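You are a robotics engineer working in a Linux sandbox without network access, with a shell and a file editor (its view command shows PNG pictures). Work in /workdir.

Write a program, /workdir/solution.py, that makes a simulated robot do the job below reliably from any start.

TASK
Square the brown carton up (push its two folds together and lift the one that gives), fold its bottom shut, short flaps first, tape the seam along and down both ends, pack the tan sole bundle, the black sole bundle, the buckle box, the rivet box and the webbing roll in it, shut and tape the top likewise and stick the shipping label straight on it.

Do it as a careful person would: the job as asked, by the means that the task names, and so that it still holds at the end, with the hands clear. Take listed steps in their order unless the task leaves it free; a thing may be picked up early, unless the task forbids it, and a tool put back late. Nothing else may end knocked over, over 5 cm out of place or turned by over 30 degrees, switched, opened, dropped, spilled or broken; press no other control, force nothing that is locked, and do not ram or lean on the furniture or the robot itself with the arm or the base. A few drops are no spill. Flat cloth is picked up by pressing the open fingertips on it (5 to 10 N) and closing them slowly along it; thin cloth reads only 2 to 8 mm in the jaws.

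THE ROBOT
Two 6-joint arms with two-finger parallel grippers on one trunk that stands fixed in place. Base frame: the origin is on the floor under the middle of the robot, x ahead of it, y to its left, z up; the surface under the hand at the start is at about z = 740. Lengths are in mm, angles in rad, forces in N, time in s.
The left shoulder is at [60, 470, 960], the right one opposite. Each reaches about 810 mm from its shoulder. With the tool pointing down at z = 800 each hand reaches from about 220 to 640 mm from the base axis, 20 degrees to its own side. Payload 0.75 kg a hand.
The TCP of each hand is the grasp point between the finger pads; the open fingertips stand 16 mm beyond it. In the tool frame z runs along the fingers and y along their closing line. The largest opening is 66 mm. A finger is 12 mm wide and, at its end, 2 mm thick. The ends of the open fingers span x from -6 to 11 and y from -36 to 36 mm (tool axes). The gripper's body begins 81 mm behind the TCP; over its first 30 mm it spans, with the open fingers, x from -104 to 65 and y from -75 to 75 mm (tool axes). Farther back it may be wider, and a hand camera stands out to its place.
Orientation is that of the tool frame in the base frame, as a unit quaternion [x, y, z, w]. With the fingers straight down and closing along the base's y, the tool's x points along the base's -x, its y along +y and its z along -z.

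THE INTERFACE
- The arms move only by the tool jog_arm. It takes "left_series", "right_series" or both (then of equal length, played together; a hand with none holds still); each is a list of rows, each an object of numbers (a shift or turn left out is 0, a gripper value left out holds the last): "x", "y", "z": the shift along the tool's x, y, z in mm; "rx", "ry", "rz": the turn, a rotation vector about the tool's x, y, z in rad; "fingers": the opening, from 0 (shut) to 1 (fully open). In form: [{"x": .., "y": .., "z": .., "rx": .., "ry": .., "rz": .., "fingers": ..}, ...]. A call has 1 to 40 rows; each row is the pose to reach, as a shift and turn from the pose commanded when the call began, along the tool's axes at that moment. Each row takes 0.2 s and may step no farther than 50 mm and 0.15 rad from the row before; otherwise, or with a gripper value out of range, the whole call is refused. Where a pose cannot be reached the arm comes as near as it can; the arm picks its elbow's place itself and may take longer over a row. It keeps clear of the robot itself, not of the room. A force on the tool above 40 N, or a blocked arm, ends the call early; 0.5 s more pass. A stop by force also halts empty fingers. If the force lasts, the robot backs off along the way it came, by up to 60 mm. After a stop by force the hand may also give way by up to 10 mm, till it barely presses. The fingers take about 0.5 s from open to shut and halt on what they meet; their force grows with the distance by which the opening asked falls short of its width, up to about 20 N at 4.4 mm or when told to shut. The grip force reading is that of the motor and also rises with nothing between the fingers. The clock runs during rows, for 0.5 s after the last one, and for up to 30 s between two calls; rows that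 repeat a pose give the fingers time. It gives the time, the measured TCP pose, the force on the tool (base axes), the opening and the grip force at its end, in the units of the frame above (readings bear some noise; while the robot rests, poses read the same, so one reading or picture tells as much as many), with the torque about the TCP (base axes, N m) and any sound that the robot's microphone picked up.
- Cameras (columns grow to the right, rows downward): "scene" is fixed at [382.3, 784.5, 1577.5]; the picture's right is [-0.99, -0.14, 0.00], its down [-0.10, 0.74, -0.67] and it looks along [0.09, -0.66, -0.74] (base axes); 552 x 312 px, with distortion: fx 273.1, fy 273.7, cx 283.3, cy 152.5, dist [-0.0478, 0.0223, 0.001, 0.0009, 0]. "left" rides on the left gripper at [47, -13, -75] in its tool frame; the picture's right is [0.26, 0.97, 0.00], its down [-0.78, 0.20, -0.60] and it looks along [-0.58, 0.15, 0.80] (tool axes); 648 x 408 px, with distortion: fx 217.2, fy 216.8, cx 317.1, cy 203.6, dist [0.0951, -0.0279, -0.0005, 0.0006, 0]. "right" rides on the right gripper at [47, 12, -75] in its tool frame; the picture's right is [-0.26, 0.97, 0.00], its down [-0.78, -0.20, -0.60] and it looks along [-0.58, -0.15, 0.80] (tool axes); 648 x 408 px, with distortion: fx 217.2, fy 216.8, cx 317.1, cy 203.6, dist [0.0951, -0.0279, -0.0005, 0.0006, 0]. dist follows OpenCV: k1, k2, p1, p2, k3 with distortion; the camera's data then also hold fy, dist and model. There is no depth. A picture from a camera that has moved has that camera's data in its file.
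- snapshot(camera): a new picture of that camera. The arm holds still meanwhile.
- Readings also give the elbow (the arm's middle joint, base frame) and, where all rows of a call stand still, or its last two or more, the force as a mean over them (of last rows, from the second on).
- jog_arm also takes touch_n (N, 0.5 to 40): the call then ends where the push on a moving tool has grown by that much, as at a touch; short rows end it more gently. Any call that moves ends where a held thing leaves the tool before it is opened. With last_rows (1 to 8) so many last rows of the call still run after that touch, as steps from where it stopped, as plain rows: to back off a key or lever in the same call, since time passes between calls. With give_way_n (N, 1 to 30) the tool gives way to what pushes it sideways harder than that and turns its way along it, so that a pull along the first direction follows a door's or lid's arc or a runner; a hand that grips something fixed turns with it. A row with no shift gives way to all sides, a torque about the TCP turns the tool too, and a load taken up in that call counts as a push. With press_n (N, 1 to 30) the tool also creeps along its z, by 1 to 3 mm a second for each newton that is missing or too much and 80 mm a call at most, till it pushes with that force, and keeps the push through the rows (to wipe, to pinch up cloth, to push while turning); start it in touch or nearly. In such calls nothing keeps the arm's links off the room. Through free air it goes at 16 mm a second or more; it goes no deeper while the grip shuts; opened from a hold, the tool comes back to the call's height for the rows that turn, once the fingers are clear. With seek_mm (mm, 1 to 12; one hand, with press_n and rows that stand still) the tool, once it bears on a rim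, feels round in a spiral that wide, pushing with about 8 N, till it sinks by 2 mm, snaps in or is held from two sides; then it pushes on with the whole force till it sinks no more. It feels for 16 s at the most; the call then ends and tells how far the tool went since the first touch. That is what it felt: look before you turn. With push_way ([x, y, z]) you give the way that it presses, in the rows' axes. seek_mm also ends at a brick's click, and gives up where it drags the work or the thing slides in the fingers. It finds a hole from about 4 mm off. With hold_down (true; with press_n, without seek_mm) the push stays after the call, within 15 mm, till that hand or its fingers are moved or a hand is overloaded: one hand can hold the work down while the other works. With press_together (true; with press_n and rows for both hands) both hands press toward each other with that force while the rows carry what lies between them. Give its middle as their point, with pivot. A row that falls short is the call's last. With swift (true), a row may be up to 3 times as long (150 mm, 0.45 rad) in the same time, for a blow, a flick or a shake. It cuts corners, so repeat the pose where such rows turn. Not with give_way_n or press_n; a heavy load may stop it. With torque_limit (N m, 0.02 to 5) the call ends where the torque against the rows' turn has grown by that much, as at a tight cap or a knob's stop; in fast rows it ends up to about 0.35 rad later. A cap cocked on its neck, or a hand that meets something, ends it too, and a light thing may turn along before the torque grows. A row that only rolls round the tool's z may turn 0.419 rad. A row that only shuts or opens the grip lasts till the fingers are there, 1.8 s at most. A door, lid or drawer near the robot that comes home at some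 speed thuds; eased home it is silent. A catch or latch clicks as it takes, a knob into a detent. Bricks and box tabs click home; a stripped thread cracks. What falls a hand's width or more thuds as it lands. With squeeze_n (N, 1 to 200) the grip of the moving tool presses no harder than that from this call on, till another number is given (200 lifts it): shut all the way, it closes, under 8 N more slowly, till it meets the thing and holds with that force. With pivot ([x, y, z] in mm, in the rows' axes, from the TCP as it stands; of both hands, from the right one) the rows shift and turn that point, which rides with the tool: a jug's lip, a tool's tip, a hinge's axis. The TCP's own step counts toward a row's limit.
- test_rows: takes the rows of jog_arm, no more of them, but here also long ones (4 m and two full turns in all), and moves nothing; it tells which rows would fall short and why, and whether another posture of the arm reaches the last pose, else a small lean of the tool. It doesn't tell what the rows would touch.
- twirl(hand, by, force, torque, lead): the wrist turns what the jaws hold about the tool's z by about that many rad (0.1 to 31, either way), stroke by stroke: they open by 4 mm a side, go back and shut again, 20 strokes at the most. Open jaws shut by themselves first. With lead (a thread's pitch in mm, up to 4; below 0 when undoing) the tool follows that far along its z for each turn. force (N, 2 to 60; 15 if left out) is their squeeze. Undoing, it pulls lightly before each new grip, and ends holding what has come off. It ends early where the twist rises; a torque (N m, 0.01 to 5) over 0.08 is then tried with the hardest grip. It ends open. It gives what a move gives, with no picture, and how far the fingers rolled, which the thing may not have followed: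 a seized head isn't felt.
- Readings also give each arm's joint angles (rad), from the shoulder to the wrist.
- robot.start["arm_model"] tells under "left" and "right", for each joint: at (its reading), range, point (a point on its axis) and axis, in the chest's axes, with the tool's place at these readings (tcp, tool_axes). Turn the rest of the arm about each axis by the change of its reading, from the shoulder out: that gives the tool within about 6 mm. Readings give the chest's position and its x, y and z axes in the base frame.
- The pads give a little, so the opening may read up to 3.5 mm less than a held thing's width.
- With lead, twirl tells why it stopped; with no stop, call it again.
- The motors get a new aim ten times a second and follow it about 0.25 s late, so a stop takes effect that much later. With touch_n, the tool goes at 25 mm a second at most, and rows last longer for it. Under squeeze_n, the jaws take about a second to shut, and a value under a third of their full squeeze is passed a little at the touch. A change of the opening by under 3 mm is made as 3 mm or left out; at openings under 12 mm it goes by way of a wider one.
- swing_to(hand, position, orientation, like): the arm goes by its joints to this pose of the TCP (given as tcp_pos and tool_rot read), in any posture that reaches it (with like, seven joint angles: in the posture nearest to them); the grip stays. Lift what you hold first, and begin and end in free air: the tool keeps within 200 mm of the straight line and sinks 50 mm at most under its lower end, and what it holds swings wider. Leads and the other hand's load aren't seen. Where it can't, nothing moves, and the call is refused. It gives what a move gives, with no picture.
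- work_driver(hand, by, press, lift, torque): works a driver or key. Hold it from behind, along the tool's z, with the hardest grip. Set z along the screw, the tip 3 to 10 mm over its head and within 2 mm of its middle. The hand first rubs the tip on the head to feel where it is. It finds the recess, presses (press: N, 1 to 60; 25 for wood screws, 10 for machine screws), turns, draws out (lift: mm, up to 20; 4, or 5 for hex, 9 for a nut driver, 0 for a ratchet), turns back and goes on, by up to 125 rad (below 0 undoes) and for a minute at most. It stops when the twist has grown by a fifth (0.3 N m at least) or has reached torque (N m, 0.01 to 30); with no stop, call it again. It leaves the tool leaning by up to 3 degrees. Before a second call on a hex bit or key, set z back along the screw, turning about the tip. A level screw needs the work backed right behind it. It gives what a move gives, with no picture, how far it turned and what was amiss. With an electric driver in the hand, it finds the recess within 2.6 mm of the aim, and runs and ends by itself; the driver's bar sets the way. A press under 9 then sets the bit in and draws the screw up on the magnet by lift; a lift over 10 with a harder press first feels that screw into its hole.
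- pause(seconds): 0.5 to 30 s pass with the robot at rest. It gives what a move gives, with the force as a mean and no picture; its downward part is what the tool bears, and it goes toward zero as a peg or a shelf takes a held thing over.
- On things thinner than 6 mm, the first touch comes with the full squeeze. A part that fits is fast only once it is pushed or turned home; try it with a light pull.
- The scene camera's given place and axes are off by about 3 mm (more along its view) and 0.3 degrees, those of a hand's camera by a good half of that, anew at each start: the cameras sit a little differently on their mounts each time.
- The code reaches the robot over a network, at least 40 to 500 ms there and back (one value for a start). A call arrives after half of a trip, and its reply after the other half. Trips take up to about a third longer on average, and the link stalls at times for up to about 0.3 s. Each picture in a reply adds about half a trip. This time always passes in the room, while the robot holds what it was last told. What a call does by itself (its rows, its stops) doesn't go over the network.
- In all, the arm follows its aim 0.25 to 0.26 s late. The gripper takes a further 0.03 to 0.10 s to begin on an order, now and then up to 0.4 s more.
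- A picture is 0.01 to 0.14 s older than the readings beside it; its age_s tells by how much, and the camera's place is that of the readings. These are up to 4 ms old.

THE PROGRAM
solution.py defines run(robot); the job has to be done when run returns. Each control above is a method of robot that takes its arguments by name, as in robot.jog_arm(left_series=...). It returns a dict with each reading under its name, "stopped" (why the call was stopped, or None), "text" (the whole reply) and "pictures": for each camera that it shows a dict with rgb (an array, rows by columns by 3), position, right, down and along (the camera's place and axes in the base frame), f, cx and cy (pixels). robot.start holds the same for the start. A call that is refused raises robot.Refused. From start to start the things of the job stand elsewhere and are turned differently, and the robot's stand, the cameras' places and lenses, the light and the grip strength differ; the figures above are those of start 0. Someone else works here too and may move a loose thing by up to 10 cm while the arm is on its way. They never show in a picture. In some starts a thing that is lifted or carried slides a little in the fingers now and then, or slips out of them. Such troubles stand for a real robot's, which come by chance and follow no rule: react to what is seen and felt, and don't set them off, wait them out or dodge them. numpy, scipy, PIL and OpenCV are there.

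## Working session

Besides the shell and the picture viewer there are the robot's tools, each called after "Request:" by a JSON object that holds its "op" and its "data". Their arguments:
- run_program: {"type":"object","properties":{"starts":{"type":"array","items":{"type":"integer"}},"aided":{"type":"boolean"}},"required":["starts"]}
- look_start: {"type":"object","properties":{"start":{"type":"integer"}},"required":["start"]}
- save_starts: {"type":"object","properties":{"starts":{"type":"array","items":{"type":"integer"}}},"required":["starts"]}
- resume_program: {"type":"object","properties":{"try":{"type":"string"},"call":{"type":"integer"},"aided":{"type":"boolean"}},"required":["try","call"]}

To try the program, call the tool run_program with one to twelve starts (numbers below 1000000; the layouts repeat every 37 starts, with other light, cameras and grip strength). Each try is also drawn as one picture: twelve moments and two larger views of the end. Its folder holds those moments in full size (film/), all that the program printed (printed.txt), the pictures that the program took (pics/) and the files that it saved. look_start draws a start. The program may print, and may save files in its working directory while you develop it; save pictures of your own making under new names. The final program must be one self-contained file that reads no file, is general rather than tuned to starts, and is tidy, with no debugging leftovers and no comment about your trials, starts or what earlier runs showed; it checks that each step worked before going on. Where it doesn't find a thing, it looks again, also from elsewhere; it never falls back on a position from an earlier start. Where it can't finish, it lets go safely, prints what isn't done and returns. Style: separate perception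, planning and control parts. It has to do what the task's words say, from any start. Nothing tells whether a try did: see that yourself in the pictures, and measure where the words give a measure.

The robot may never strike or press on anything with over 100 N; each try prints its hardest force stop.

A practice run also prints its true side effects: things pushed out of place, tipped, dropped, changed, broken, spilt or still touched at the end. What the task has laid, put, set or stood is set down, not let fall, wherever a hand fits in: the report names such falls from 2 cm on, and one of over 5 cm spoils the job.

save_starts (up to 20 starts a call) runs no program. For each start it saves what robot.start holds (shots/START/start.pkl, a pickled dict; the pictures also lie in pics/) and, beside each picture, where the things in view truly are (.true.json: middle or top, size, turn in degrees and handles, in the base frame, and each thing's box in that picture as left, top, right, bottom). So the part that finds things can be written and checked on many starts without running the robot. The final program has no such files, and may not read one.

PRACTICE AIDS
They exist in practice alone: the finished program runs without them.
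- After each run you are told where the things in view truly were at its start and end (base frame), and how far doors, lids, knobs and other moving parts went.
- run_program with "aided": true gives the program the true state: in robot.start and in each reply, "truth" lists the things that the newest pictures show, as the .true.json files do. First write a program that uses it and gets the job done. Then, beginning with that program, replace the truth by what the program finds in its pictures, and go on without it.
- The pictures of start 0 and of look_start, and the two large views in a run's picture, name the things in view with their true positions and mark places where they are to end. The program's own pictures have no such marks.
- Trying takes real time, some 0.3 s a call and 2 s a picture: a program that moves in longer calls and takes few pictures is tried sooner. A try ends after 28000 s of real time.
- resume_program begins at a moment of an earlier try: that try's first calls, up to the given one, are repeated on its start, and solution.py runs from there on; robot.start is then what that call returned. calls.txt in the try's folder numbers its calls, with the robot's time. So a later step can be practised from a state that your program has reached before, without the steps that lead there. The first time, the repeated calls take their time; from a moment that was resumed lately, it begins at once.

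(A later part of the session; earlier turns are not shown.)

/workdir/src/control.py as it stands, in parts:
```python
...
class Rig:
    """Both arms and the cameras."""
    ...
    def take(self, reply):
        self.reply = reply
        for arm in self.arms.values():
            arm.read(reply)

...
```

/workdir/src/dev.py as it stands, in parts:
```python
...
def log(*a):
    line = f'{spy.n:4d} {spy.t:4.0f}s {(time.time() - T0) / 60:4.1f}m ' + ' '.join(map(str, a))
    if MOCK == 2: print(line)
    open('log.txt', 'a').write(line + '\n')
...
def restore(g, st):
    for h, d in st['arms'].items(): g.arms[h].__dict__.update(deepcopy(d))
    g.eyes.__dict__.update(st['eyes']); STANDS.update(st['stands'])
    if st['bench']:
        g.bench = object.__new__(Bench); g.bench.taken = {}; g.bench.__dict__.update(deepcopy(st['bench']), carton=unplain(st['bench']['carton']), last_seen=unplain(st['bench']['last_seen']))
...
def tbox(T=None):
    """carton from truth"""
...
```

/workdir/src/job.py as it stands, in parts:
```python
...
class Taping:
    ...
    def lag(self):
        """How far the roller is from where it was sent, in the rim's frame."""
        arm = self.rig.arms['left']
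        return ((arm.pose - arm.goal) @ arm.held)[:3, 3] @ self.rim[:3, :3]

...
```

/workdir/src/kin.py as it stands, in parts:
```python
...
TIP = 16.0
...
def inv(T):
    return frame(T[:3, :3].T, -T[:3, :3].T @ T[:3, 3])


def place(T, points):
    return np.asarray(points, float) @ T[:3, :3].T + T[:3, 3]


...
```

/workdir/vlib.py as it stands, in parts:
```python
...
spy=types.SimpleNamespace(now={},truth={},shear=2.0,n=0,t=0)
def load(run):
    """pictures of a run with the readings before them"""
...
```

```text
truly, at the start (base frame, mm): tan sole bundle middle [387.0, -279.0, 768.0], turned -87.0 degrees; brown carton inside top [384.0, 48.0, 823.0], turned -91.0 degrees; black sole bundle middle [386.0, -369.0, 768.0], turned -87.0 degrees; buckle box middle [542.0, -272.0, 767.0], turned -94.0 degrees; rivet box middle [541.0, -350.0, 765.0], turned -94.0 degrees; webbing roll middle [526.0, -433.0, 761.0], turned -90.0 degrees; shipping label middle [493.0, 405.0, 824.0], turned -92.0 degrees; brown carton left bottom flap middle [342.0, 79.0, 748.0], turned to 0.0 degrees (shut 90.0, open 0.0); brown carton front bottom flap middle [337.0, 49.0, 742.0], turned to 0.0 degrees (shut 90.0, open 0.0); brown carton left wall middle [429.0, 78.0, 748.0], turned to 2.0 degrees (shut 90.0, open 0.0); brown carton left top flap middle [516.0, 76.0, 748.0], turned to 0.0 degrees (shut 90.0, open 0.0); brown carton back bottom flap middle [334.0, -111.0, 751.0], turned to 0.0 degrees (shut 90.0, open 0.0); brown carton front top flap middle [520.0, 46.0, 742.0], turned to 0.0 degrees (shut 90.0, open 0.0); brown carton back wall middle [426.0, -112.0, 751.0], turned to 178.0 degrees (shut 90.0, open 0.0); red tape gun middle [417.0, 257.0, 778.0], turned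 -2.0 degrees; brown carton right bottom flap middle [338.0, -141.0, 745.0], turned to -0.0 degrees (shut 90.0, open 0.0)
truly, at the end (base frame, mm): brown carton middle [440.0, -67.0, 792.0], turned -137.0 degrees; shipping label middle [354.0, 22.0, 845.0], turned -49.0 degrees; tape and label board middle [427.0, 331.0, 744.0], turned -92.0 degrees; sample board middle [451.0, -355.0, 744.0], turned -90.0 degrees; label feeder middle [520.0, 404.0, 786.0], turned -92.0 degrees; red tape gun middle [459.0, 273.0, 778.0], turned 3.0 degrees; brown carton right top flap middle [331.0, -56.0, 839.0], turned to 90.0 degrees (shut 90.0, open 0.0); brown carton right wall middle [302.0, -84.0, 792.0], turned to 89.1 degrees (shut 90.0, open 0.0); brown carton front top flap middle [412.0, -37.0, 843.0], turned to 90.3 degrees (shut 90.0, open 0.0); brown carton left top flap middle [435.0, 41.0, 839.0], turned to 90.0 degrees (shut 90.0, open 0.0); brown carton back top flap middle [354.0, 22.0, 843.0], turned to 90.2 degrees (shut 90.0, open 0.0); brown carton back wall middle [326.0, 51.0, 792.0], turned to 90.9 degrees (shut 90.0, open 0.0); brown carton left wall middle [465.0, 69.0, 792.0], turned to 89.1 degrees (shut 90.0, open 0.0)
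truly, parts that move: brown carton left bottom flap turns from 90 (shut) to 0 (open) degrees: 0 at the start, 0 to 137.4 on the way, 89.7 at the end; brown carton front bottom flap turns from 90 (shut) to 0 (open) degrees: 0 at the start, -0.4 to 90.3 on the way, 90 at the end; brown carton left wall turns from 90 (shut) to 0 (open) degrees: 2 at the start, 2 to 135 on the way, 89.1 at the end; brown carton left top flap turns from 90 (shut) to 0 (open) degrees: 0 at the start, 0 to 134.7 on the way, 90 at the end; brown carton back bottom flap turns from 90 (shut) to 0 (open) degrees: 0 at the start, -5.4 to 90.3 on the way, 90 at the end; brown carton front top flap turns from 90 (shut) to 0 (open) degrees: 0 at the start, -74 to 90.3 on the way, 90.3 at the end; brown carton back wall turns from 90 (shut) to 0 (open) degrees: 178 at the start, 45 to 178 on the way, 90.9 at the end; brown carton right bottom flap turns from 90 (shut) to 0 (open) degrees: -0 at the start, -0.1 to 141.3 on the way, 89.7 at the end
272 Trouble: the long flaps do not go down
331 Trouble: the roller does not get over the edge
Not done: the tape seems to leave a part of a seam bare
869 Trouble: the roller does not get over the edge
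1020 finished

start 166: the program ran to its end; ended at 786 s after 369 calls; force stops 0; side effects: none; picture: runs/085_start166/film.png
truly, at the start (base frame, mm): tan sole bundle middle [514.0, -185.0, 768.0], turned -93.0 degrees; brown carton inside top [461.0, 152.0, 823.0], turned -100.0 degrees; black sole bundle middle [504.0, -274.0, 768.0], turned -93.0 degrees; buckle box middle [669.0, -194.0, 767.0], turned -100.0 degrees; rivet box middle [661.0, -272.0, 765.0], turned -100.0 degrees; webbing roll middle [637.0, -353.0, 761.0], turned -96.0 degrees; shipping label middle [625.0, 510.0, 824.0], turned -90.0 degrees; brown carton left bottom flap middle [423.0, 189.0, 748.0], turned to 0.0 degrees (shut 90.0, open 0.0); brown carton front bottom flap middle [415.0, 160.0, 742.0], turned to 0.0 degrees (shut 90.0, open 0.0); brown carton left wall middle [510.0, 175.0, 748.0], turned to 2.0 degrees (shut 90.0, open 0.0); brown carton back bottom flap middle [387.0, 3.0, 751.0], turned to 0.0 degrees (shut 90.0, open 0.0); brown carton back wall middle [477.0, -13.0, 751.0], turned to 178.0 degrees (shut 90.0, open 0.0); brown carton left top flap middle [596.0, 160.0, 748.0], turned to 0.0 degrees (shut 90.0, open 0.0); brown carton front top flap middle [595.0, 129.0, 742.0], turned to 0.0 degrees (shut 90.0, open 0.0); brown carton back top flap middle [567.0, -28.0, 751.0], turned to 0.0 degrees (shut 90.0, open 0.0); red tape gun middle [553.0, 361.0, 778.0], turned 0.0 degrees
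truly, at the end (base frame, mm): brown carton middle [334.0, 120.0, 867.0], turned -90.0 degrees; tan sole bundle middle [514.0, -185.0, 768.0], turned -93.0 degrees; black sole bundle middle [504.0, -274.0, 768.0], turned -93.0 degrees; buckle box middle [669.0, -194.0, 767.0], turned -100.0 degrees; rivet box middle [661.0, -272.0, 765.0], turned -100.0 degrees; webbing roll middle [637.0, -353.0, 761.0], turned -96.0 degrees; shipping label middle [625.0, 510.0, 824.0], turned -90.0 degrees; brown carton left bottom flap middle [413.0, 231.0, 957.0], turned to -0.2 degrees (shut 90.0, open 0.0); brown carton left wall middle [416.0, 231.0, 869.0], turned to 88.5 degrees (shut 90.0, open 0.0); brown carton front bottom flap middle [331.0, 120.0, 958.0], turned to -1.9 degrees (shut 90.0, open 0.0); brown carton back bottom flap middle [497.0, 117.0, 963.0], turned to -1.4 degrees (shut 90.0, open 0.0); brown carton left top flap middle [418.0, 230.0, 782.0], turned to 1.2 degrees (shut 90.0, open 0.0); brown carton back wall middle [498.0, 117.0, 871.0], turned to 91.5 degrees (shut 90.0, open 0.0); red tape gun middle [553.0, 361.0, 778.0], turned 0.0 degrees; brown carton front top flap middle [337.0, 120.0, 776.0], turned to 0.6 degrees (shut 90.0, open 0.0); brown carton right bottom flap middle [414.0, 8.0, 957.0], turned to 1.4 degrees (shut 90.0, open 0.0)
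truly, parts that move: brown carton left bottom flap turns from 90 (shut) to 0 (open) degrees: 0 at the start, -3.9 to 0 on the way, -0.2 at the end; brown carton front bottom flap turns from 90 (shut) to 0 (open) degrees: 0 at the start, -14.2 to 14.5 on the way, -1.9 at the end; brown carton left wall turns from 90 (shut) to 0 (open) degrees: 2 at the start, 2 to 135 on the way, 88.5 at the end; brown carton back bottom flap turns from 90 (shut) to 0 (open) degrees: 0 at the start, -10.8 to 11.3 on the way, -1.4 at the end; brown carton back wall turns from 90 (shut) to 0 (open) degrees: 178 at the start, 45 to 178 on the way, 91.5 at the end; brown carton left top flap turns from 90 (shut) to 0 (open) degrees: 0 at the start, 0 to 2 on the way, 1.2 at the end; brown carton front top flap turns from 90 (shut) to 0 (open) degrees: 0 at the start, 0 to 1 on the way, 0.6 at the end; brown carton back top flap turns from 90 (shut) to 0 (open) degrees: 0 at the start, -0.2 to 0.8 on the way, 0.8 at the end
145 Trouble: the right short flap has sprung back
217 Trouble: the right short flap has sprung back
289 Trouble: the right short flap has sprung back
362 Trouble: the right short flap has sprung back
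367 GAVE UP folding the bottom shut

start 201: the program ran to its end; ended at 1843 s after 1016 calls; force stops 0; side effects: none; picture: runs/085_start201/film.png
truly, at the start (base frame, mm): tan sole bundle middle [471.0, -191.0, 768.0], turned -80.0 degrees; brown carton inside top [426.0, 141.0, 823.0], turned -82.0 degrees; black sole bundle middle [482.0, -280.0, 768.0], turned -80.0 degrees; buckle box middle [624.0, -163.0, 767.0], turned -87.0 degrees; rivet box middle [634.0, -241.0, 765.0], turned -87.0 degrees; webbing roll middle [629.0, -325.0, 761.0], turned -83.0 degrees; shipping label middle [575.0, 510.0, 824.0], turned -90.0 degrees; brown carton left bottom flap middle [380.0, 164.0, 748.0], turned to 0.0 degrees (shut 90.0, open 0.0); brown carton front bottom flap middle [380.0, 134.0, 742.0], turned to 0.0 degrees (shut 90.0, open 0.0); brown carton left wall middle [466.0, 177.0, 748.0], turned to 2.0 degrees (shut 90.0, open 0.0); brown carton back bottom flap middle [403.0, -24.0, 751.0], turned to 0.0 degrees (shut 90.0, open 0.0); brown carton back wall middle [493.0, -12.0, 751.0], turned to 178.0 degrees (shut 90.0, open 0.0); brown carton left top flap middle [553.0, 189.0, 748.0], turned to 0.0 degrees (shut 90.0, open 0.0); brown carton front top flap middle [561.0, 160.0, 742.0], turned to 0.0 degrees (shut 90.0, open 0.0); red tape gun middle [504.0, 360.0, 778.0], turned 0.0 degrees; brown carton back top flap middle [583.0, 1.0, 751.0], turned to 0.0 degrees (shut 90.0, open 0.0)
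truly, at the end (base frame, mm): brown carton middle [443.0, -76.0, 792.0], turned -136.0 degrees; shipping label middle [358.0, 13.0, 845.0], turned -49.0 degrees; red tape gun middle [525.0, 380.0, 778.0], turned 3.0 degrees; tape and label board middle [510.0, 435.0, 744.0], turned -90.0 degrees; brown carton right top flap middle [333.0, -67.0, 839.0], turned to 90.0 degrees (shut 90.0, open 0.0); brown carton right wall middle [304.0, -95.0, 792.0], turned to 89.0 degrees (shut 90.0, open 0.0); sample board middle [545.0, -257.0, 744.0], turned -83.0 degrees; brown carton front top flap middle [414.0, -47.0, 843.0], turned to 90.3 degrees (shut 90.0, open 0.0); label feeder middle [601.0, 510.0, 786.0], turned -90.0 degrees; brown carton left top flap middle [437.0, 31.0, 839.0], turned to 90.0 degrees (shut 90.0, open 0.0); brown carton back top flap middle [356.0, 11.0, 843.0], turned to 90.2 degrees (shut 90.0, open 0.0); brown carton back wall middle [328.0, 40.0, 792.0], turned to 91.0 degrees (shut 90.0, open 0.0); brown carton left wall middle [466.0, 59.0, 792.0], turned to 89.0 degrees (shut 90.0, open 0.0)
truly, parts that move: brown carton left bottom flap turns from 90 (shut) to 0 (open) degrees: 0 at the start, 0 to 134 on the way, 89.8 at the end; brown carton front bottom flap turns from 90 (shut) to 0 (open) degrees: 0 at the start, -2.5 to 90.3 on the way, 90 at the end; brown carton left wall turns from 90 (shut) to 0 (open) degrees: 2 at the start, 2 to 135 on the way, 89 at the end; brown carton back bottom flap turns from 90 (shut) to 0 (open) degrees: 0 at the start, -5 to 90.3 on the way, 90 at the end; brown carton back wall turns from 90 (shut) to 0 (open) degrees: 178 at the start, 45 to 178 on the way, 91 at the end; brown carton left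 top flap turns from 90 (shut) to 0 (open) degrees: 0 at the start, -0.5 to 136.8 on the way, 90 at the end; brown carton front top flap turns from 90 (shut) to 0 (open) degrees: 0 at the start, -76 to 90.3 on the way, 90.3 at the end; brown carton back top flap turns from 90 (shut) to 0 (open) degrees: 0 at the start, -73.9 to 90.3 on the way, 90.2 at the end
274 Trouble: the long flaps do not go down
380 Trouble: the right hand has missed the flap
1014 finished

start 204: the program ran to its end; ended at 1430 s after 744 calls; force stops 0; side effects: none; picture: runs/085_start204/film.png
truly, at the start (base frame, mm): tan sole bundle middle [345.0, -328.0, 768.0], turned -83.0 degrees; brown carton inside top [325.0, 5.0, 823.0], turned -91.0 degrees; black sole bundle middle [351.0, -418.0, 768.0], turned -83.0 degrees; buckle box middle [499.0, -310.0, 767.0], turned -90.0 degrees; rivet box middle [504.0, -388.0, 765.0], turned -90.0 degrees; webbing roll middle [495.0, -472.0, 761.0], turned -86.0 degrees; shipping label middle [485.0, 354.0, 824.0], turned -91.0 degrees; brown carton left wall middle [370.0, 34.0, 748.0], turned to 2.0 degrees (shut 90.0, open 0.0); brown carton left bottom flap middle [283.0, 35.0, 748.0], turned to 0.0 degrees (shut 90.0, open 0.0); brown carton front bottom flap middle [279.0, 5.0, 742.0], turned to 0.0 degrees (shut 90.0, open 0.0); brown carton left top flap middle [458.0, 33.0, 748.0], turned to 0.0 degrees (shut 90.0, open 0.0); brown carton front top flap middle [461.0, 3.0, 742.0], turned to 0.0 degrees (shut 90.0, open 0.0); red tape gun middle [411.0, 206.0, 778.0], turned -1.0 degrees; brown carton back wall middle [368.0, -156.0, 751.0], turned to 178.0 degrees (shut 90.0, open 0.0); brown carton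 back bottom flap middle [277.0, -155.0, 751.0], turned to 0.0 degrees (shut 90.0, open 0.0); brown carton back top flap middle [460.0, -157.0, 751.0], turned to 0.0 degrees (shut 90.0, open 0.0)
truly, at the end (base frame, mm): brown carton middle [446.0, -100.0, 792.0], turned -134.0 degrees; shipping label middle [354.0, -20.0, 845.0], turned -46.0 degrees; sample board middle [415.0, -399.0, 744.0], turned -86.0 degrees; label feeder middle [512.0, 354.0, 786.0], turned -91.0 degrees; red tape gun middle [412.0, 214.0, 778.0], turned 2.0 degrees; tape and label board middle [419.0, 281.0, 744.0], turned -91.0 degrees; brown carton right top flap middle [337.0, -95.0, 839.0], turned to 90.0 degrees (shut 90.0, open 0.0); brown carton right wall middle [309.0, -124.0, 792.0], turned to 89.6 degrees (shut 90.0, open 0.0); brown carton front top flap middle [416.0, -72.0, 843.0], turned to 90.3 degrees (shut 90.0, open 0.0); brown carton back top flap middle [356.0, -16.0, 843.0], turned to 90.2 degrees (shut 90.0, open 0.0); brown carton left top flap middle [436.0, 7.0, 839.0], turned to 90.0 degrees (shut 90.0, open 0.0)
truly, parts that move: brown carton left wall turns from 90 (shut) to 0 (open) degrees: 2 at the start, 2 to 135 on the way, 89.6 at the end; brown carton left bottom flap turns from 90 (shut) to 0 (open) degrees: 0 at the start, -0.3 to 133.4 on the way, 89.7 at the end; brown carton front bottom flap turns from 90 (shut) to 0 (open) degrees: 0 at the start, -1.8 to 90.3 on the way, 90 at the end; brown carton left top flap turns from 90 (shut) to 0 (open) degrees: 0 at the start, 0 to 134.9 on the way, 90 at the end; brown carton front top flap turns from 90 (shut) to 0 (open) degrees: 0 at the start, -75.9 to 90.3 on the way, 90.3 at the end; brown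 carton back wall turns from 90 (shut) to 0 (open) degrees: 178 at the start, 45 to 178 on the way, 90.4 at the end; brown carton back bottom flap turns from 90 (shut) to 0 (open) degrees: 0 at the start, -6 to 90.3 on the way, 90 at the end; brown carton back top flap turns from 90 (shut) to 0 (open) degrees: 0 at the start, -78.7 to 90.3 on the way, 90.2 at the end
742 finished

start 207: the program ran to its end; ended at 1963 s after 922 calls; force stops 0; side effects: none; picture: runs/085_start207/film.png
truly, at the start (base frame, mm): brown carton middle [484.0, 61.0, 742.0], turned -96.0 degrees; tan sole bundle middle [381.0, -438.0, 768.0], turned -4.0 degrees; brown carton inside top [439.0, 65.0, 823.0], turned -96.0 degrees; black sole bundle middle [470.0, -449.0, 768.0], turned -4.0 degrees; buckle box middle [391.0, -284.0, 767.0], turned -11.0 degrees; rivet box middle [469.0, -293.0, 765.0], turned -11.0 degrees; webbing roll middle [549.0, -317.0, 761.0], turned -7.0 degrees; shipping label middle [575.0, 410.0, 824.0], turned -90.0 degrees; brown carton left bottom flap middle [400.0, 100.0, 748.0], turned to 0.0 degrees (shut 90.0, open 0.0); brown carton front bottom flap middle [393.0, 70.0, 742.0], turned to 0.0 degrees (shut 90.0, open 0.0); brown carton left wall middle [487.0, 90.0, 748.0], turned to 2.0 degrees (shut 90.0, open 0.0); brown carton back bottom flap middle [375.0, -88.0, 751.0], turned to 0.0 degrees (shut 90.0, open 0.0); brown carton back wall middle [466.0, -98.0, 751.0], turned to 178.0 degrees (shut 90.0, open 0.0); red tape gun middle [503.0, 261.0, 778.0], turned 0.0 degrees; brown carton left top flap middle [574.0, 81.0, 748.0], turned to 0.0 degrees (shut 90.0, open 0.0); sample board middle [463.0, -383.0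, 744.0], turned -7.0 degrees
truly, at the end (base frame, mm): brown carton middle [439.0, -71.0, 792.0], turned -138.0 degrees; shipping label middle [357.0, 20.0, 845.0], turned -51.0 degrees; sample board middle [463.0, -383.0, 744.0], turned -7.0 degrees; tape and label board middle [510.0, 335.0, 744.0], turned -90.0 degrees; red tape gun middle [525.0, 254.0, 778.0], turned 1.0 degrees; brown carton right top flap middle [331.0, -58.0, 839.0], turned to 90.0 degrees (shut 90.0, open 0.0); label feeder middle [601.0, 410.0, 786.0], turned -90.0 degrees; brown carton right wall middle [301.0, -85.0, 792.0], turned to 90.0 degrees (shut 90.0, open 0.0); brown carton front top flap middle [411.0, -41.0, 843.0], turned to 90.3 degrees (shut 90.0, open 0.0); brown carton back top flap middle [356.0, 20.0, 843.0], turned to 90.2 degrees (shut 90.0, open 0.0); brown carton left top flap middle [437.0, 38.0, 839.0], turned to 90.0 degrees (shut 90.0, open 0.0); brown carton back wall middle [329.0, 51.0, 792.0], turned to 90.0 degrees (shut 90.0, open 0.0); brown carton left wall middle [467.0, 65.0, 792.0], turned to 90.0 degrees (shut 90.0, open 0.0)
truly, parts that move: brown carton left bottom flap turns from 90 (shut) to 0 (open) degrees: 0 at the start, 0 to 133.1 on the way, 89.7 at the end; brown carton front bottom flap turns from 90 (shut) to 0 (open) degrees: 0 at the start, 0 to 90.3 on the way, 90 at the end; brown carton left wall turns from 90 (shut) to 0 (open) degrees: 2 at the start, 2 to 135 on the way, 90 at the end; brown carton back bottom flap turns from 90 (shut) to 0 (open) degrees: 0 at the start, -5.9 to 90.3 on the way, 90 at the end; brown carton back wall turns from 90 (shut) to 0 (open) degrees: 178 at the start, 45 to 178 on the way, 90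 at the end; brown carton left top flap turns from 90 (shut) to 0 (open) degrees: 0 at the start, 0 to 135.1 on the way, 90 at the end; brown carton right bottom flap turns from 90 (shut) to 0 (open) degrees: -0 at the start, -0 to 139.6 on the way, 89.7 at the end; brown carton right wall turns from 90 (shut) to 0 (open) degrees: 2 at the start, 2 to 92.6 on the way, 90 at the end
672 Trouble: the roller does not get over the edge
720 Trouble: a move was stopped: stopped in row 9 (left hand): the held thing left the tool; the commanded pose is now the measured one
920 finished

start 212: the program ran to its end; ended at 2205 s after 1081 calls; force stops 1, the hardest at 40 N; side effects: none; picture: runs/085_start212/film.png
truly, at the start (base frame, mm): brown carton middle [471.0, 93.0, 742.0], turned -93.0 degrees; tan sole bundle middle [479.0, -243.0, 768.0], turned -95.0 degrees; brown carton inside top [427.0, 95.0, 823.0], turned -93.0 degrees; black sole bundle middle [466.0, -332.0, 768.0], turned -95.0 degrees; buckle box middle [633.0, -257.0, 767.0], turned -102.0 degrees; rivet box middle [622.0, -334.0, 765.0], turned -102.0 degrees; webbing roll middle [596.0, -414.0, 761.0], turned -98.0 degrees; shipping label middle [595.0, 449.0, 824.0], turned -96.0 degrees; brown carton left bottom flap middle [386.0, 128.0, 748.0], turned to 0.0 degrees (shut 90.0, open 0.0); brown carton front bottom flap middle [380.0, 98.0, 742.0], turned to 0.0 degrees (shut 90.0, open 0.0); sample board middle [533.0, -327.0, 744.0], turned -98.0 degrees; brown carton left wall middle [473.0, 123.0, 748.0], turned to 2.0 degrees (shut 90.0, open 0.0); brown carton right wall middle [462.0, -97.0, 745.0], turned to 2.0 degrees (shut 90.0, open 0.0); brown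 carton right bottom flap middle [375.0, -92.0, 745.0], turned to -0.0 degrees (shut 90.0, open 0.0); brown carton back bottom flap middle [372.0, -62.0, 751.0], turned to 0.0 degrees (shut 90.0, open 0.0); brown carton back wall middle [463.0, -67.0, 751.0], turned to 178.0 degrees (shut 90.0, open 0.0)
truly, at the end (base frame, mm): brown carton middle [449.0, -79.0, 792.0], turned -137.0 degrees; shipping label middle [364.0, 5.0, 845.0], turned -49.0 degrees; tape and label board middle [523.0, 381.0, 744.0], turned -96.0 degrees; red tape gun middle [541.0, 328.0, 778.0], turned -1.0 degrees; sample board middle [533.0, -327.0, 744.0], turned -98.0 degrees; brown carton right top flap middle [343.0, -67.0, 839.0], turned to 90.0 degrees (shut 90.0, open 0.0); brown carton right wall middle [313.0, -94.0, 792.0], turned to 91.0 degrees (shut 90.0, open 0.0); brown carton front top flap middle [421.0, -49.0, 843.0], turned to 90.3 degrees (shut 90.0, open 0.0); label feeder middle [621.0, 447.0, 786.0], turned -96.0 degrees; brown carton back top flap middle [367.0, 13.0, 843.0], turned to 90.1 degrees (shut 90.0, open 0.0); brown carton left top flap middle [446.0, 31.0, 839.0], turned to 90.0 degrees (shut 90.0, open 0.0); brown carton back wall middle [340.0, 43.0, 792.0], turned to 89.0 degrees (shut 90.0, open 0.0); brown carton left wall middle [476.0, 59.0, 792.0], turned to 91.0 degrees (shut 90.0, open 0.0)
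truly, parts that move: brown carton left bottom flap turns from 90 (shut) to 0 (open) degrees: 0 at the start, 0 to 130.3 on the way, 89.7 at the end; brown carton front bottom flap turns from 90 (shut) to 0 (open) degrees: 0 at the start, -1.3 to 90.3 on the way, 89.6 at the end; brown carton left wall turns from 90 (shut) to 0 (open) degrees: 2 at the start, 2 to 135 on the way, 91 at the end; brown carton right wall turns from 90 (shut) to 0 (open) degrees: 2 at the start, 2 to 93.8 on the way, 91 at the end; brown carton right bottom flap turns from 90 (shut) to 0 (open) degrees: -0 at the start, -0.1 to 140 on the way, 89.7 at the end; brown carton back bottom flap turns from 90 (shut) to 0 (open) degrees: 0 at the start, -5.9 to 90.3 on the way, 90 at the end; brown carton back wall turns from 90 (shut) to 0 (open) degrees: 178 at the start, 45 to 178 on the way, 89 at the end; brown carton left top flap turns from 90 (shut) to 0 (open) degrees: 0 at the start, 0 to 135.2 on the way, 90 at the end
256 Trouble: the long flaps do not go down
297 Trouble: the long flaps do not go down
339 Trouble: the long flaps do not go down
767 Trouble: the roller does not get over the edge
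816 Trouble: a move was stopped: stopped in row 6 (right hand): the force on the tool passed its limit at 40 N (the readings are from after the stop); the commanded pose is now the measured one
885 Trouble: the roller does not get over the edge
1079 finished

start 215: the program ran to its end; ended at 1247 s after 754 calls; force stops 0; side effects: none; picture: runs/085_start215/film.png
truly, at the start (base frame, mm): tan sole bundle middle [404.0, -336.0, 768.0], turned -91.0 degrees; brown carton inside top [366.0, 6.0, 823.0], turned -86.0 degrees; black sole bundle middle [398.0, -426.0, 768.0], turned -91.0 degrees; buckle box middle [559.0, -338.0, 767.0], turned -98.0 degrees; rivet box middle [554.0, -416.0, 765.0], turned -98.0 degrees; webbing roll middle [533.0, -498.0, 761.0], turned -94.0 degrees; shipping label middle [525.0, 360.0, 824.0], turned -90.0 degrees; sample board middle [464.0, -415.0, 744.0], turned -94.0 degrees; brown carton left bottom flap middle [321.0, 33.0, 748.0], turned to 0.0 degrees (shut 90.0, open 0.0); brown carton left wall middle [409.0, 39.0, 748.0], turned to 2.0 degrees (shut 90.0, open 0.0); brown carton front bottom flap middle [320.0, 2.0, 742.0], turned to 0.0 degrees (shut 90.0, open 0.0); red tape gun middle [454.0, 210.0, 778.0], turned 0.0 degrees; brown carton left top flap middle [496.0, 45.0, 748.0], turned to 0.0 degrees (shut 90.0, open 0.0); brown carton right wall middle [425.0, -181.0, 745.0], turned to 2.0 degrees (shut 90.0, open 0.0); brown carton front top flap middle [502.0, 15.0, 742.0], turned to 0.0 degrees (shut 90.0, open 0.0); brown carton right top flap middle [512.0, -174.0, 745.0], turned to -0.0 degrees (shut 90.0, open 0.0)
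truly, at the end (base frame, mm): brown carton middle [455.0, -106.0, 792.0], turned -130.0 degrees; tan sole bundle middle [433.0, -3.0, 766.0], turned -130.0 degrees; webbing roll middle [413.0, -68.0, 792.0], turned -134.0 degrees; shipping label middle [525.0, 360.0, 824.0], turned -90.0 degrees; sample board middle [464.0, -415.0, 744.0], turned -94.0 degrees; label feeder middle [551.0, 360.0, 786.0], turned -90.0 degrees; tape and label board middle [460.0, 285.0, 744.0], turned -90.0 degrees; brown carton right top flap middle [347.0, -107.0, 841.0], turned to 87.1 degrees (shut 90.0, open 0.0); red tape gun middle [352.0, 128.0, 790.0], turned -8.0 degrees; brown carton right wall middle [320.0, -138.0, 792.0], turned to 89.9 degrees (shut 90.0, open 0.0); brown carton front top flap middle [432.0, -86.0, 869.0], turned to 49.7 degrees (shut 90.0, open 0.0); brown carton back top flap middle [354.0, -20.0, 869.0], turned to 50.0 degrees (shut 90.0, open 0.0)
truly, parts that move: brown carton left bottom flap turns from 90 (shut) to 0 (open) degrees: 0 at the start, -1.2 to 135.5 on the way, 89.8 at the end; brown carton left wall turns from 90 (shut) to 0 (open) degrees: 2 at the start, 2 to 135 on the way, 89.9 at the end; brown carton front bottom flap turns from 90 (shut) to 0 (open) degrees: 0 at the start, -0.9 to 90.3 on the way, 90.1 at the end; brown carton left top flap turns from 90 (shut) to 0 (open) degrees: 0 at the start, 0 to 134.5 on the way, 87.1 at the end; brown carton right wall turns from 90 (shut) to 0 (open) degrees: 2 at the start, 2 to 92.3 on the way, 89.9 at the end; brown carton front top flap turns from 90 (shut) to 0 (open) degrees: 0 at the start, -77 to 90.3 on the way, 49.7 at the end; brown carton right top flap turns from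 90 (shut) to 0 (open) degrees: -0 at the start, -0 to 135.4 on the way, 87.1 at the end; brown carton back bottom flap turns from 90 (shut) to 0 (open) degrees: 0 at the start, -5.3 to 90.3 on the way, 90.1 at the end
447 Trouble: a move was stopped: stopped in row 4 (right hand): the held thing left the tool; the commanded pose is now the measured one
668 Trouble: a move was stopped: stopped in row 26 (left hand): the held thing left the tool; the commanded pose is now the measured one
695 Trouble: the gun is not to be seen
721 Trouble: the gun is not to be seen
747 Trouble: the gun is not to be seen
752 GAVE UP taping the top

start 218: the program ran to its end; ended at 1800 s after 910 calls; force stops 0; side effects: none; picture: runs/085_start218/film.png
truly, at the start (base frame, mm): tan sole bundle middle [408.0, -193.0, 768.0], turned -87.0 degrees; brown carton inside top [354.0, 138.0, 823.0], turned -96.0 degrees; black sole bundle middle [409.0, -283.0, 768.0], turned -87.0 degrees; buckle box middle [563.0, -184.0, 767.0], turned -94.0 degrees; rivet box middle [564.0, -262.0, 765.0], turned -94.0 degrees; webbing roll middle [549.0, -345.0, 761.0], turned -90.0 degrees; shipping label middle [549.0, 515.0, 824.0], turned -85.0 degrees; brown carton left bottom flap middle [315.0, 173.0, 748.0], turned to 0.0 degrees (shut 90.0, open 0.0); brown carton front bottom flap middle [308.0, 143.0, 742.0], turned to 0.0 degrees (shut 90.0, open 0.0); brown carton left wall middle [402.0, 163.0, 748.0], turned to 2.0 degrees (shut 90.0, open 0.0); brown carton left top flap middle [489.0, 154.0, 748.0], turned to 0.0 degrees (shut 90.0, open 0.0); brown carton back bottom flap middle [291.0, -16.0, 751.0], turned to 0.0 degrees (shut 90.0, open 0.0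); brown carton front top flap middle [489.0, 124.0, 742.0], turned to 0.0 degrees (shut 90.0, open 0.0); brown carton back wall middle [382.0, -25.0, 751.0], turned to 178.0 degrees (shut 90.0, open 0.0); brown carton back top flap middle [472.0, -35.0, 751.0], turned to 0.0 degrees (shut 90.0, open 0.0); red tape gun middle [490.0, 360.0, 778.0], turned 5.0 degrees
truly, at the end (base frame, mm): brown carton middle [443.0, -59.0, 792.0], turned -131.0 degrees; shipping label middle [349.0, 17.0, 845.0], turned -44.0 degrees; red tape gun middle [513.0, 376.0, 778.0], turned 7.0 degrees; tape and label board middle [491.0, 435.0, 744.0], turned -85.0 degrees; sample board middle [474.0, -268.0, 744.0], turned -90.0 degrees; brown carton right top flap middle [333.0, -60.0, 839.0], turned to 90.0 degrees (shut 90.0, open 0.0); brown carton right wall middle [307.0, -91.0, 792.0], turned to 88.9 degrees (shut 90.0, open 0.0); label feeder middle [575.0, 517.0, 786.0], turned -85.0 degrees; brown carton left top flap middle [428.0, 47.0, 839.0], turned to 90.0 degrees (shut 90.0, open 0.0); brown carton back top flap middle [349.0, 20.0, 843.0], turned to 90.2 degrees (shut 90.0, open 0.0); brown carton left wall middle [454.0, 78.0, 792.0], turned to 88.9 degrees (shut 90.0, open 0.0); brown carton front top flap middle [413.0, -33.0, 843.0], turned to 90.3 degrees (shut 90.0, open 0.0); brown carton back wall middle [318.0, 46.0, 792.0], turned to 91.1 degrees (shut 90.0, open 0.0)
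truly, parts that move: brown carton left bottom flap turns from 90 (shut) to 0 (open) degrees: 0 at the start, 0 to 137.4 on the way, 89.7 at the end; brown carton front bottom flap turns from 90 (shut) to 0 (open) degrees: 0 at the start, -1.3 to 90.3 on the way, 90.1 at the end; brown carton left wall turns from 90 (shut) to 0 (open) degrees: 2 at the start, 2 to 135 on the way, 88.9 at the end; brown carton left top flap turns from 90 (shut) to 0 (open) degrees: 0 at the start, 0 to 134.8 on the way, 90 at the end; brown carton back bottom flap turns from 90 (shut) to 0 (open) degrees: 0 at the start, -6.2 to 90.3 on the way, 90 at the end; brown carton front top flap turns from 90 (shut) to 0 (open) degrees: 0 at the start, -71.7 to 90.3 on the way, 90.3 at the end; brown carton back wall turns from 90 (shut) to 0 (open) degrees: 178 at the start, 45 to 178 on the way, 91.1 at the end; brown carton back top flap turns from 90 (shut) to 0 (open) degrees: 0 at the start, -75 to 90.3 on the way, 90.2 at the end
252 Trouble: the long flaps do not go down
703 Trouble: the gun has twisted in the fingers
762 Trouble: the roller does not get over the edge
908 finished

start 221: the program ran to its end; ended at 1899 s after 985 calls; force stops 1, the hardest at 40 N; side effects: none; picture: runs/085_start221/film.png
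truly, at the start (base frame, mm): tan sole bundle middle [426.0, -234.0, 768.0], turned -79.0 degrees; brown carton inside top [395.0, 100.0, 823.0], turned -90.0 degrees; black sole bundle middle [439.0, -323.0, 768.0], turned -79.0 degrees; buckle box middle [579.0, -205.0, 767.0], turned -86.0 degrees; rivet box middle [590.0, -282.0, 765.0], turned -86.0 degrees; webbing roll middle [587.0, -366.0, 761.0], turned -82.0 degrees; shipping label middle [542.0, 454.0, 824.0], turned -95.0 degrees; brown carton left bottom flap middle [353.0, 130.0, 748.0], turned to 0.0 degrees (shut 90.0, open 0.0); brown carton left wall middle [440.0, 130.0, 748.0], turned to 2.0 degrees (shut 90.0, open 0.0); brown carton front bottom flap middle [349.0, 100.0, 742.0], turned to 0.0 degrees (shut 90.0, open 0.0); red tape gun middle [457.0, 312.0, 778.0], turned -5.0 degrees; brown carton left top flap middle [527.0, 130.0, 748.0], turned to 0.0 degrees (shut 90.0, open 0.0); brown carton front top flap middle [531.0, 100.0, 742.0], turned to 0.0 degrees (shut 90.0, open 0.0); tape and label board middle [470.0, 385.0, 744.0], turned -95.0 degrees; brown carton back bottom flap middle [349.0, -60.0, 751.0], turned to 0.0 degrees (shut 90.0, open 0.0); brown carton back wall middle [440.0, -60.0, 751.0], turned to 178.0 degrees (shut 90.0, open 0.0)
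truly, at the end (base frame, mm): brown carton middle [445.0, -60.0, 792.0], turned -140.0 degrees; shipping label middle [363.0, 33.0, 845.0], turned -53.0 degrees; red tape gun middle [457.0, 340.0, 778.0], turned -4.0 degrees; tape and label board middle [471.0, 386.0, 744.0], turned -95.0 degrees; sample board middle [501.0, -300.0, 744.0], turned -82.0 degrees; label feeder middle [569.0, 452.0, 786.0], turned -95.0 degrees; brown carton right top flap middle [336.0, -44.0, 839.0], turned to 89.9 degrees (shut 90.0, open 0.0); brown carton right wall middle [306.0, -71.0, 792.0], turned to 89.0 degrees (shut 90.0, open 0.0); brown carton back top flap middle [363.0, 32.0, 843.0], turned to 90.2 degrees (shut 90.0, open 0.0); brown carton left top flap middle [445.0, 48.0, 839.0], turned to 89.9 degrees (shut 90.0, open 0.0); brown carton back wall middle [337.0, 63.0, 792.0], turned to 91.0 degrees (shut 90.0, open 0.0); brown carton front top flap middle [419.0, -29.0, 843.0], turned to 90.2 degrees (shut 90.0, open 0.0); brown carton left wall middle [476.0, 74.0, 792.0], turned to 89.0 degrees (shut 90.0, open 0.0)
truly, parts that move: brown carton left bottom flap turns from 90 (shut) to 0 (open) degrees: 0 at the start, 0 to 138.6 on the way, 89.7 at the end; brown carton left wall turns from 90 (shut) to 0 (open) degrees: 2 at the start, 2 to 135 on the way, 89 at the end; brown carton front bottom flap turns from 90 (shut) to 0 (open) degrees: 0 at the start, -11.1 to 90.3 on the way, 90.1 at the end; brown carton left top flap turns from 90 (shut) to 0 (open) degrees: 0 at the start, 0 to 135.5 on the way, 89.9 at the end; brown carton front top flap turns from 90 (shut) to 0 (open) degrees: 0 at the start, -74 to 90.3 on the way, 90.2 at the end; brown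 carton back bottom flap turns from 90 (shut) to 0 (open) degrees: 0 at the start, -12 to 90.3 on the way, 90 at the end; brown carton back wall turns from 90 (shut) to 0 (open) degrees: 178 at the start, 45 to 178 on the way, 91 at the end; brown carton right bottom flap turns from 90 (shut) to 0 (open) degrees: -0 at the start, -0 to 94.2 on the way, 89.7 at the end
135 Trouble: a move was stopped: stopped in row 6 (right hand): the force on the tool passed its limit at 40 N (the readings are from after the stop); the commanded pose is now the measured one
300 Trouble: the long flaps do not go down
369 Trouble: the roller does not get over the edge
826 Trouble: the roller does not get over the edge
983 finished
```

```bash
cd /workdir; cat > t31.py <<'E'
from vlib import *
for run in sorted(sum([glob.glob('runs/'+a) for a in sys.argv[1:]],[])):
    lg=pickle.load(open(run+'/log.pkl','rb')); truth={}; was=False; hist=[]
    for e in lg:
        r=e['reply']; now={t['name']:t for t in r.get('truth',[])}; truth=dict(truth,**now); spy.now,spy.truth=now,truth
        if e['state'] and 'left_joint angles' in r and e['name']=='jog_arm':
            A=e['state']['arms']; on=A['right']['push'][2]<-16 and A['left']['holds']=='gun'
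            if A['left']['holds']=='gun' and r['right_grip_width']>50:
                g=Rig(types.SimpleNamespace(start=r)); restore(g,e['state']); g.take(r); a=g.arms['right']; c=tbox()
                if c: hist.append(f"f{c.flaps['front']:.0f}b{c.flaps['back']:.0f} "+' '.join('/'.join(map(str,place(inv(c.rim)@a.pose,(0,y,TIP)).round().astype(int)[1:])) for y in (-33,33)))
                if on and not was: print(run[5:],e['n'],' | '.join(hist[-4:]),'lag',a.lag.round())
            was=on
E
python3 t31.py '085_*' '084_start1[5-7]*'
```

```text
084_start157 263 f50b50 23/75 -25/75 | f65b64 22/31 -26/31 | f72b71 23/22 -26/23 | f90b90 26/2 -23/2 lag [-1.  0. -3.]
084_start157 705 f50b49 23/74 -26/74 | f65b65 24/29 -25/29 | f73b74 25/18 -24/19 | f90b90 25/1 -24/1 lag [-2.  1. -4.]
084_start160 243 f50b50 28/72 -22/71 | f69b69 29/27 -20/27 | f76b77 32/18 -17/18 | f90b90 31/4 -17/4 lag [-0.  2. -1.]
084_start166 377 f51b51 19/73 -21/73 | f59b56 10/40 -31/40 | f61b60 8/37 -34/39 | f64b66 5/32 -38/33 lag [ 6.  2. 27.]
084_start166 494 f53b53 21/73 -23/73 | f74b68 15/26 -31/26 | f79b75 17/17 -30/18 | f90b90 17/4 -29/5 lag [-1. -0. -0.]
084_start166 864 f51b51 19/76 -21/76 | f59b55 9/40 -33/41 | f59b56 10/39 -33/40 | f66b66 5/30 -39/32 lag [11.  3. 26.]
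084_start166 941 f53b53 22/75 -26/75 | f67b69 28/27 -20/28 | f75b78 32/19 -17/19 | f90b90 31/5 -17/5 lag [-5.  7.  0.]
084_start171 276 f50b50 23/75 -26/75 | f66b69 29/29 -20/28 | f74b77 32/19 -17/18 | f90b90 32/3 -16/3 lag [-5.  6. -2.]
084_start177 269 f51b51 31/75 -18/75 | f69b68 31/27 -18/27 | f76b77 35/19 -14/19 | f90b90 35/5 -13/5 lag [-1.  3. -0.]
084_start179 293 f50b50 25/74 -24/74 | f74b61 10/24 -40/25 | f80b74 14/16 -36/16 | f90b90 15/3 -34/4 lag [ 5. -1. -1.]
084_start179 369 f90b90 23/75 -26/75 | f90b90 24/18 -24/18 | f90b90 24/6 -24/6 | f90b90 24/2 -24/2 lag [-2. -1. -3.]
085_start160 245 f50b50 31/75 -14/75 | f63b71 39/29 -5/30 | f72b79 42/19 -2/20 | f90b90 40/4 -4/4 lag [-5.  4. -1.]
085_start160 635 f50b50 32/70 -8/70 | f60b68 43/30 4/31 | f67b74 46/21 7/22 | f68b76 47/19 7/19 lag [-9. 11. 14.]
085_start160 711 f52b52 30/75 -18/75 | f68b69 30/26 -18/26 | f76b78 33/17 -15/18 | f90b90 31/3 -17/3 lag [-2.  1. -2.]
085_start171 272 f50b50 26/75 -19/75 | f62b72 42/26 -1/26 | f70b78 44/19 1/19 | f71b80 44/16 0/15 lag [-4.  7. 10.]
085_start182 272 f51b51 30/76 -15/76 | f63b72 44/26 1/27 | f69b77 46/19 4/20 | f71b79 46/19 3/20 lag [-1.  7. 14.]
085_start182 313 f51b51 28/75 -16/75 | f61b71 43/29 0/30 | f69b77 46/20 4/21 | f70b79 47/18 5/19 lag [-3. 10. 14.]
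085_start182 391 f53b53 29/76 -19/76 | f67b68 29/29 -20/30 | f76b77 31/19 -18/19 | f90b90 31/4 -17/5 lag [ 2.  1. -1.]
085_start182 468 f90b90 28/76 -20/76 | f90b90 30/22 -18/22 | f90b90 30/9 -18/9 | f90b90 31/5 -16/5 lag [-2.  1. -0.]
085_start182 852 f51b51 29/74 -15/74 | f62b72 44/27 1/27 | f70b78 46/18 4/18 | f71b80 47/16 4/16 lag [-9. 13. 11.]
085_start182 929 f53b53 28/74 -20/74 | f67b71 35/26 -13/27 | f76b79 36/17 -12/17 | f90b90 34/3 -14/3 lag [-4.  3. -2.]
085_start183 244 f50b50 31/75 -18/75 | f68b71 36/26 -12/26 | f76b79 38/18 -11/18 | f90b90 38/4 -10/5 lag [-3.  4. -0.]
085_start183 638 f50b50 33/75 -16/75 | f68b70 33/26 -16/27 | f77b79 35/15 -14/16 | f90b90 35/4 -13/4 lag [-1.  3. -1.]
085_start183 751 f53b53 32/74 -17/74 | f66b71 38/27 -10/27 | f76b80 40/16 -9/16 | f90b90 40/3 -8/3 lag [-6.  6. -2.]
085_start201 274 f50b50 24/75 -16/75 | f62b70 39/27 1/27 | f66b74 42/20 3/21 | f67b75 42/19 3/20 lag [-4. 10. 15.]
085_start201 314 f50b50 26/74 -14/73 | f64b63 21/35 -2/36 | f72b73 25/23 3/24 | f90b89 24/3 3/4 lag [-1.  1. -2.]
085_start201 471 f53b53 24/74 -23/75 | f65b70 31/27 -17/27 | f74b78 33/17 -14/18 | f90b90 34/3 -14/3 lag [-4.  5. -2.]
085_start201 847 f50b50 25/74 -18/73 | f67b70 25/26 -19/26 | f76b78 26/16 -19/16 | f90b90 24/3 -21/3 lag [ 1.  0. -2.]
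085_start201 916 f90b90 25/72 -19/71 | f90b90 24/23 -20/23 | f90b90 25/12 -19/13 | f90b90 24/3 -20/3 lag [-1. -2. -2.]
085_start204 255 f50b50 31/76 -13/76 | f62b73 45/27 1/28 | f71b80 46/18 3/19 | f90b90 46/5 3/5 lag [-4.  7. -0.]
085_start204 651 f50b50 32/74 -12/75 | f67b72 35/26 -9/26 | f76b80 38/15 -7/15 | f90b90 36/3 -8/3 lag [-3.  4. -2.]
085_start207 265 f51b51 26/72 -23/72 | f64b68 29/30 -20/31 | f72b76 31/21 -18/22 | f90b90 30/4 -19/5 lag [-1.  1. -0.]
085_start207 654 f51b51 27/75 -18/75 | f63b72 40/26 -2/26 | f70b78 42/19 0/19 | f71b80 42/16 -1/16 lag [-6.  8. 11.]
085_start207 755 f52b53 26/75 -23/74 | f65b71 32/27 -16/27 | f75b80 35/16 -14/16 | f90b90 35/4 -14/5 lag [-6.  6. -0.]
085_start207 825 f90b90 26/75 -22/75 | f90b90 25/13 -24/13 | f90b90 25/5 -24/5 | f90b90 25/3 -24/3 lag [ 0. -1. -2.]
085_start212 256 f51b50 29/74 -11/74 | f60b69 43/28 3/28 | f67b75 46/19 6/20 | f67b75 46/19 6/20 lag [-6.  8. 14.]
085_start212 297 f51b50 30/75 -10/76 | f61b69 42/27 4/27 | f66b74 44/21 6/22 | f67b75 45/20 7/20 lag [-5.  8. 15.]
085_start212 339 f50b50 30/75 -11/75 | f60b68 43/28 5/29 | f65b73 45/21 7/22 | f66b75 45/20 7/20 lag [-5.  9. 15.]
085_start212 383 f50b50 28/75 -12/75 | f70b73 29/24 4/24 | f71b74 30/21 4/22 | f90b89 30/2 4/2 lag [-1.  3. -3.]
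085_start212 750 f50b50 29/75 -15/75 | f62b72 45/25 1/25 | f68b77 47/18 4/18 | f70b80 49/15 5/14 lag [-14.  14.  10.]
085_start212 868 f53b53 30/72 -10/71 | f59b67 40/30 0/31 | f66b74 44/21 5/21 | f68b76 46/18 6/19 lag [-12.  12.  13.]
085_start212 982 f53b53 29/75 -19/76 | f65b70 35/26 -13/27 | f73b78 38/16 -10/16 | f90b90 38/2 -10/2 lag [-6.  6. -3.]
085_start215 252 f50b50 35/76 -14/76 | f67b68 36/29 -14/29 | f75b76 39/19 -11/20 | f90b90 41/4 -8/4 lag [-2.  2. -1.]
085_start218 252 f51b50 29/72 -11/71 | f60b68 43/29 4/31 | f66b74 46/23 7/23 | f66b74 46/22 7/23 lag [-7.  6. 17.]
085_start218 349 f53b53 30/76 -18/76 | f66b71 37/27 -11/27 | f74b79 39/19 -9/19 | f90b90 40/5 -7/5 lag [-6.  6. -0.]
085_start218 745 f50b50 30/74 -18/74 | f67b67 29/29 -20/30 | f74b74 30/20 -19/21 | f90b90 28/4 -20/5 lag [ 2. -0. -0.]
085_start218 804 f90b90 29/75 -19/75 | f90b90 29/19 -20/19 | f90b90 30/6 -19/6 | f90b90 29/4 -19/4 lag [-1. -1. -1.]
085_start221 300 f51b50 29/72 -10/72 | f62b70 42/28 5/28 | f66b73 44/23 6/24 | f66b73 44/23 6/24 lag [-1.  6. 19.]
085_start221 351 f51b50 33/75 -12/74 | f59b70 44/29 0/30 | f68b76 47/21 4/21 | f70b79 47/18 4/18 lag [-4.  6. 13.]
085_start221 411 f49b50 31/74 -18/74 | f61b69 38/31 -10/32 | f69b76 39/22 -9/23 | f90b90 39/4 -8/5 lag [-5.  4. -0.]
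085_start221 808 f50b50 28/74 -11/74 | f63b71 40/27 1/27 | f68b76 44/21 5/21 | f70b77 43/19 4/19 lag [-9. 10. 14.]
085_start221 890 f52b52 29/71 -19/71 | f64b68 33/29 -16/29 | f73b76 34/20 -14/21 | f90b90 32/4 -16/4 lag [-2.  2. -1.]
```

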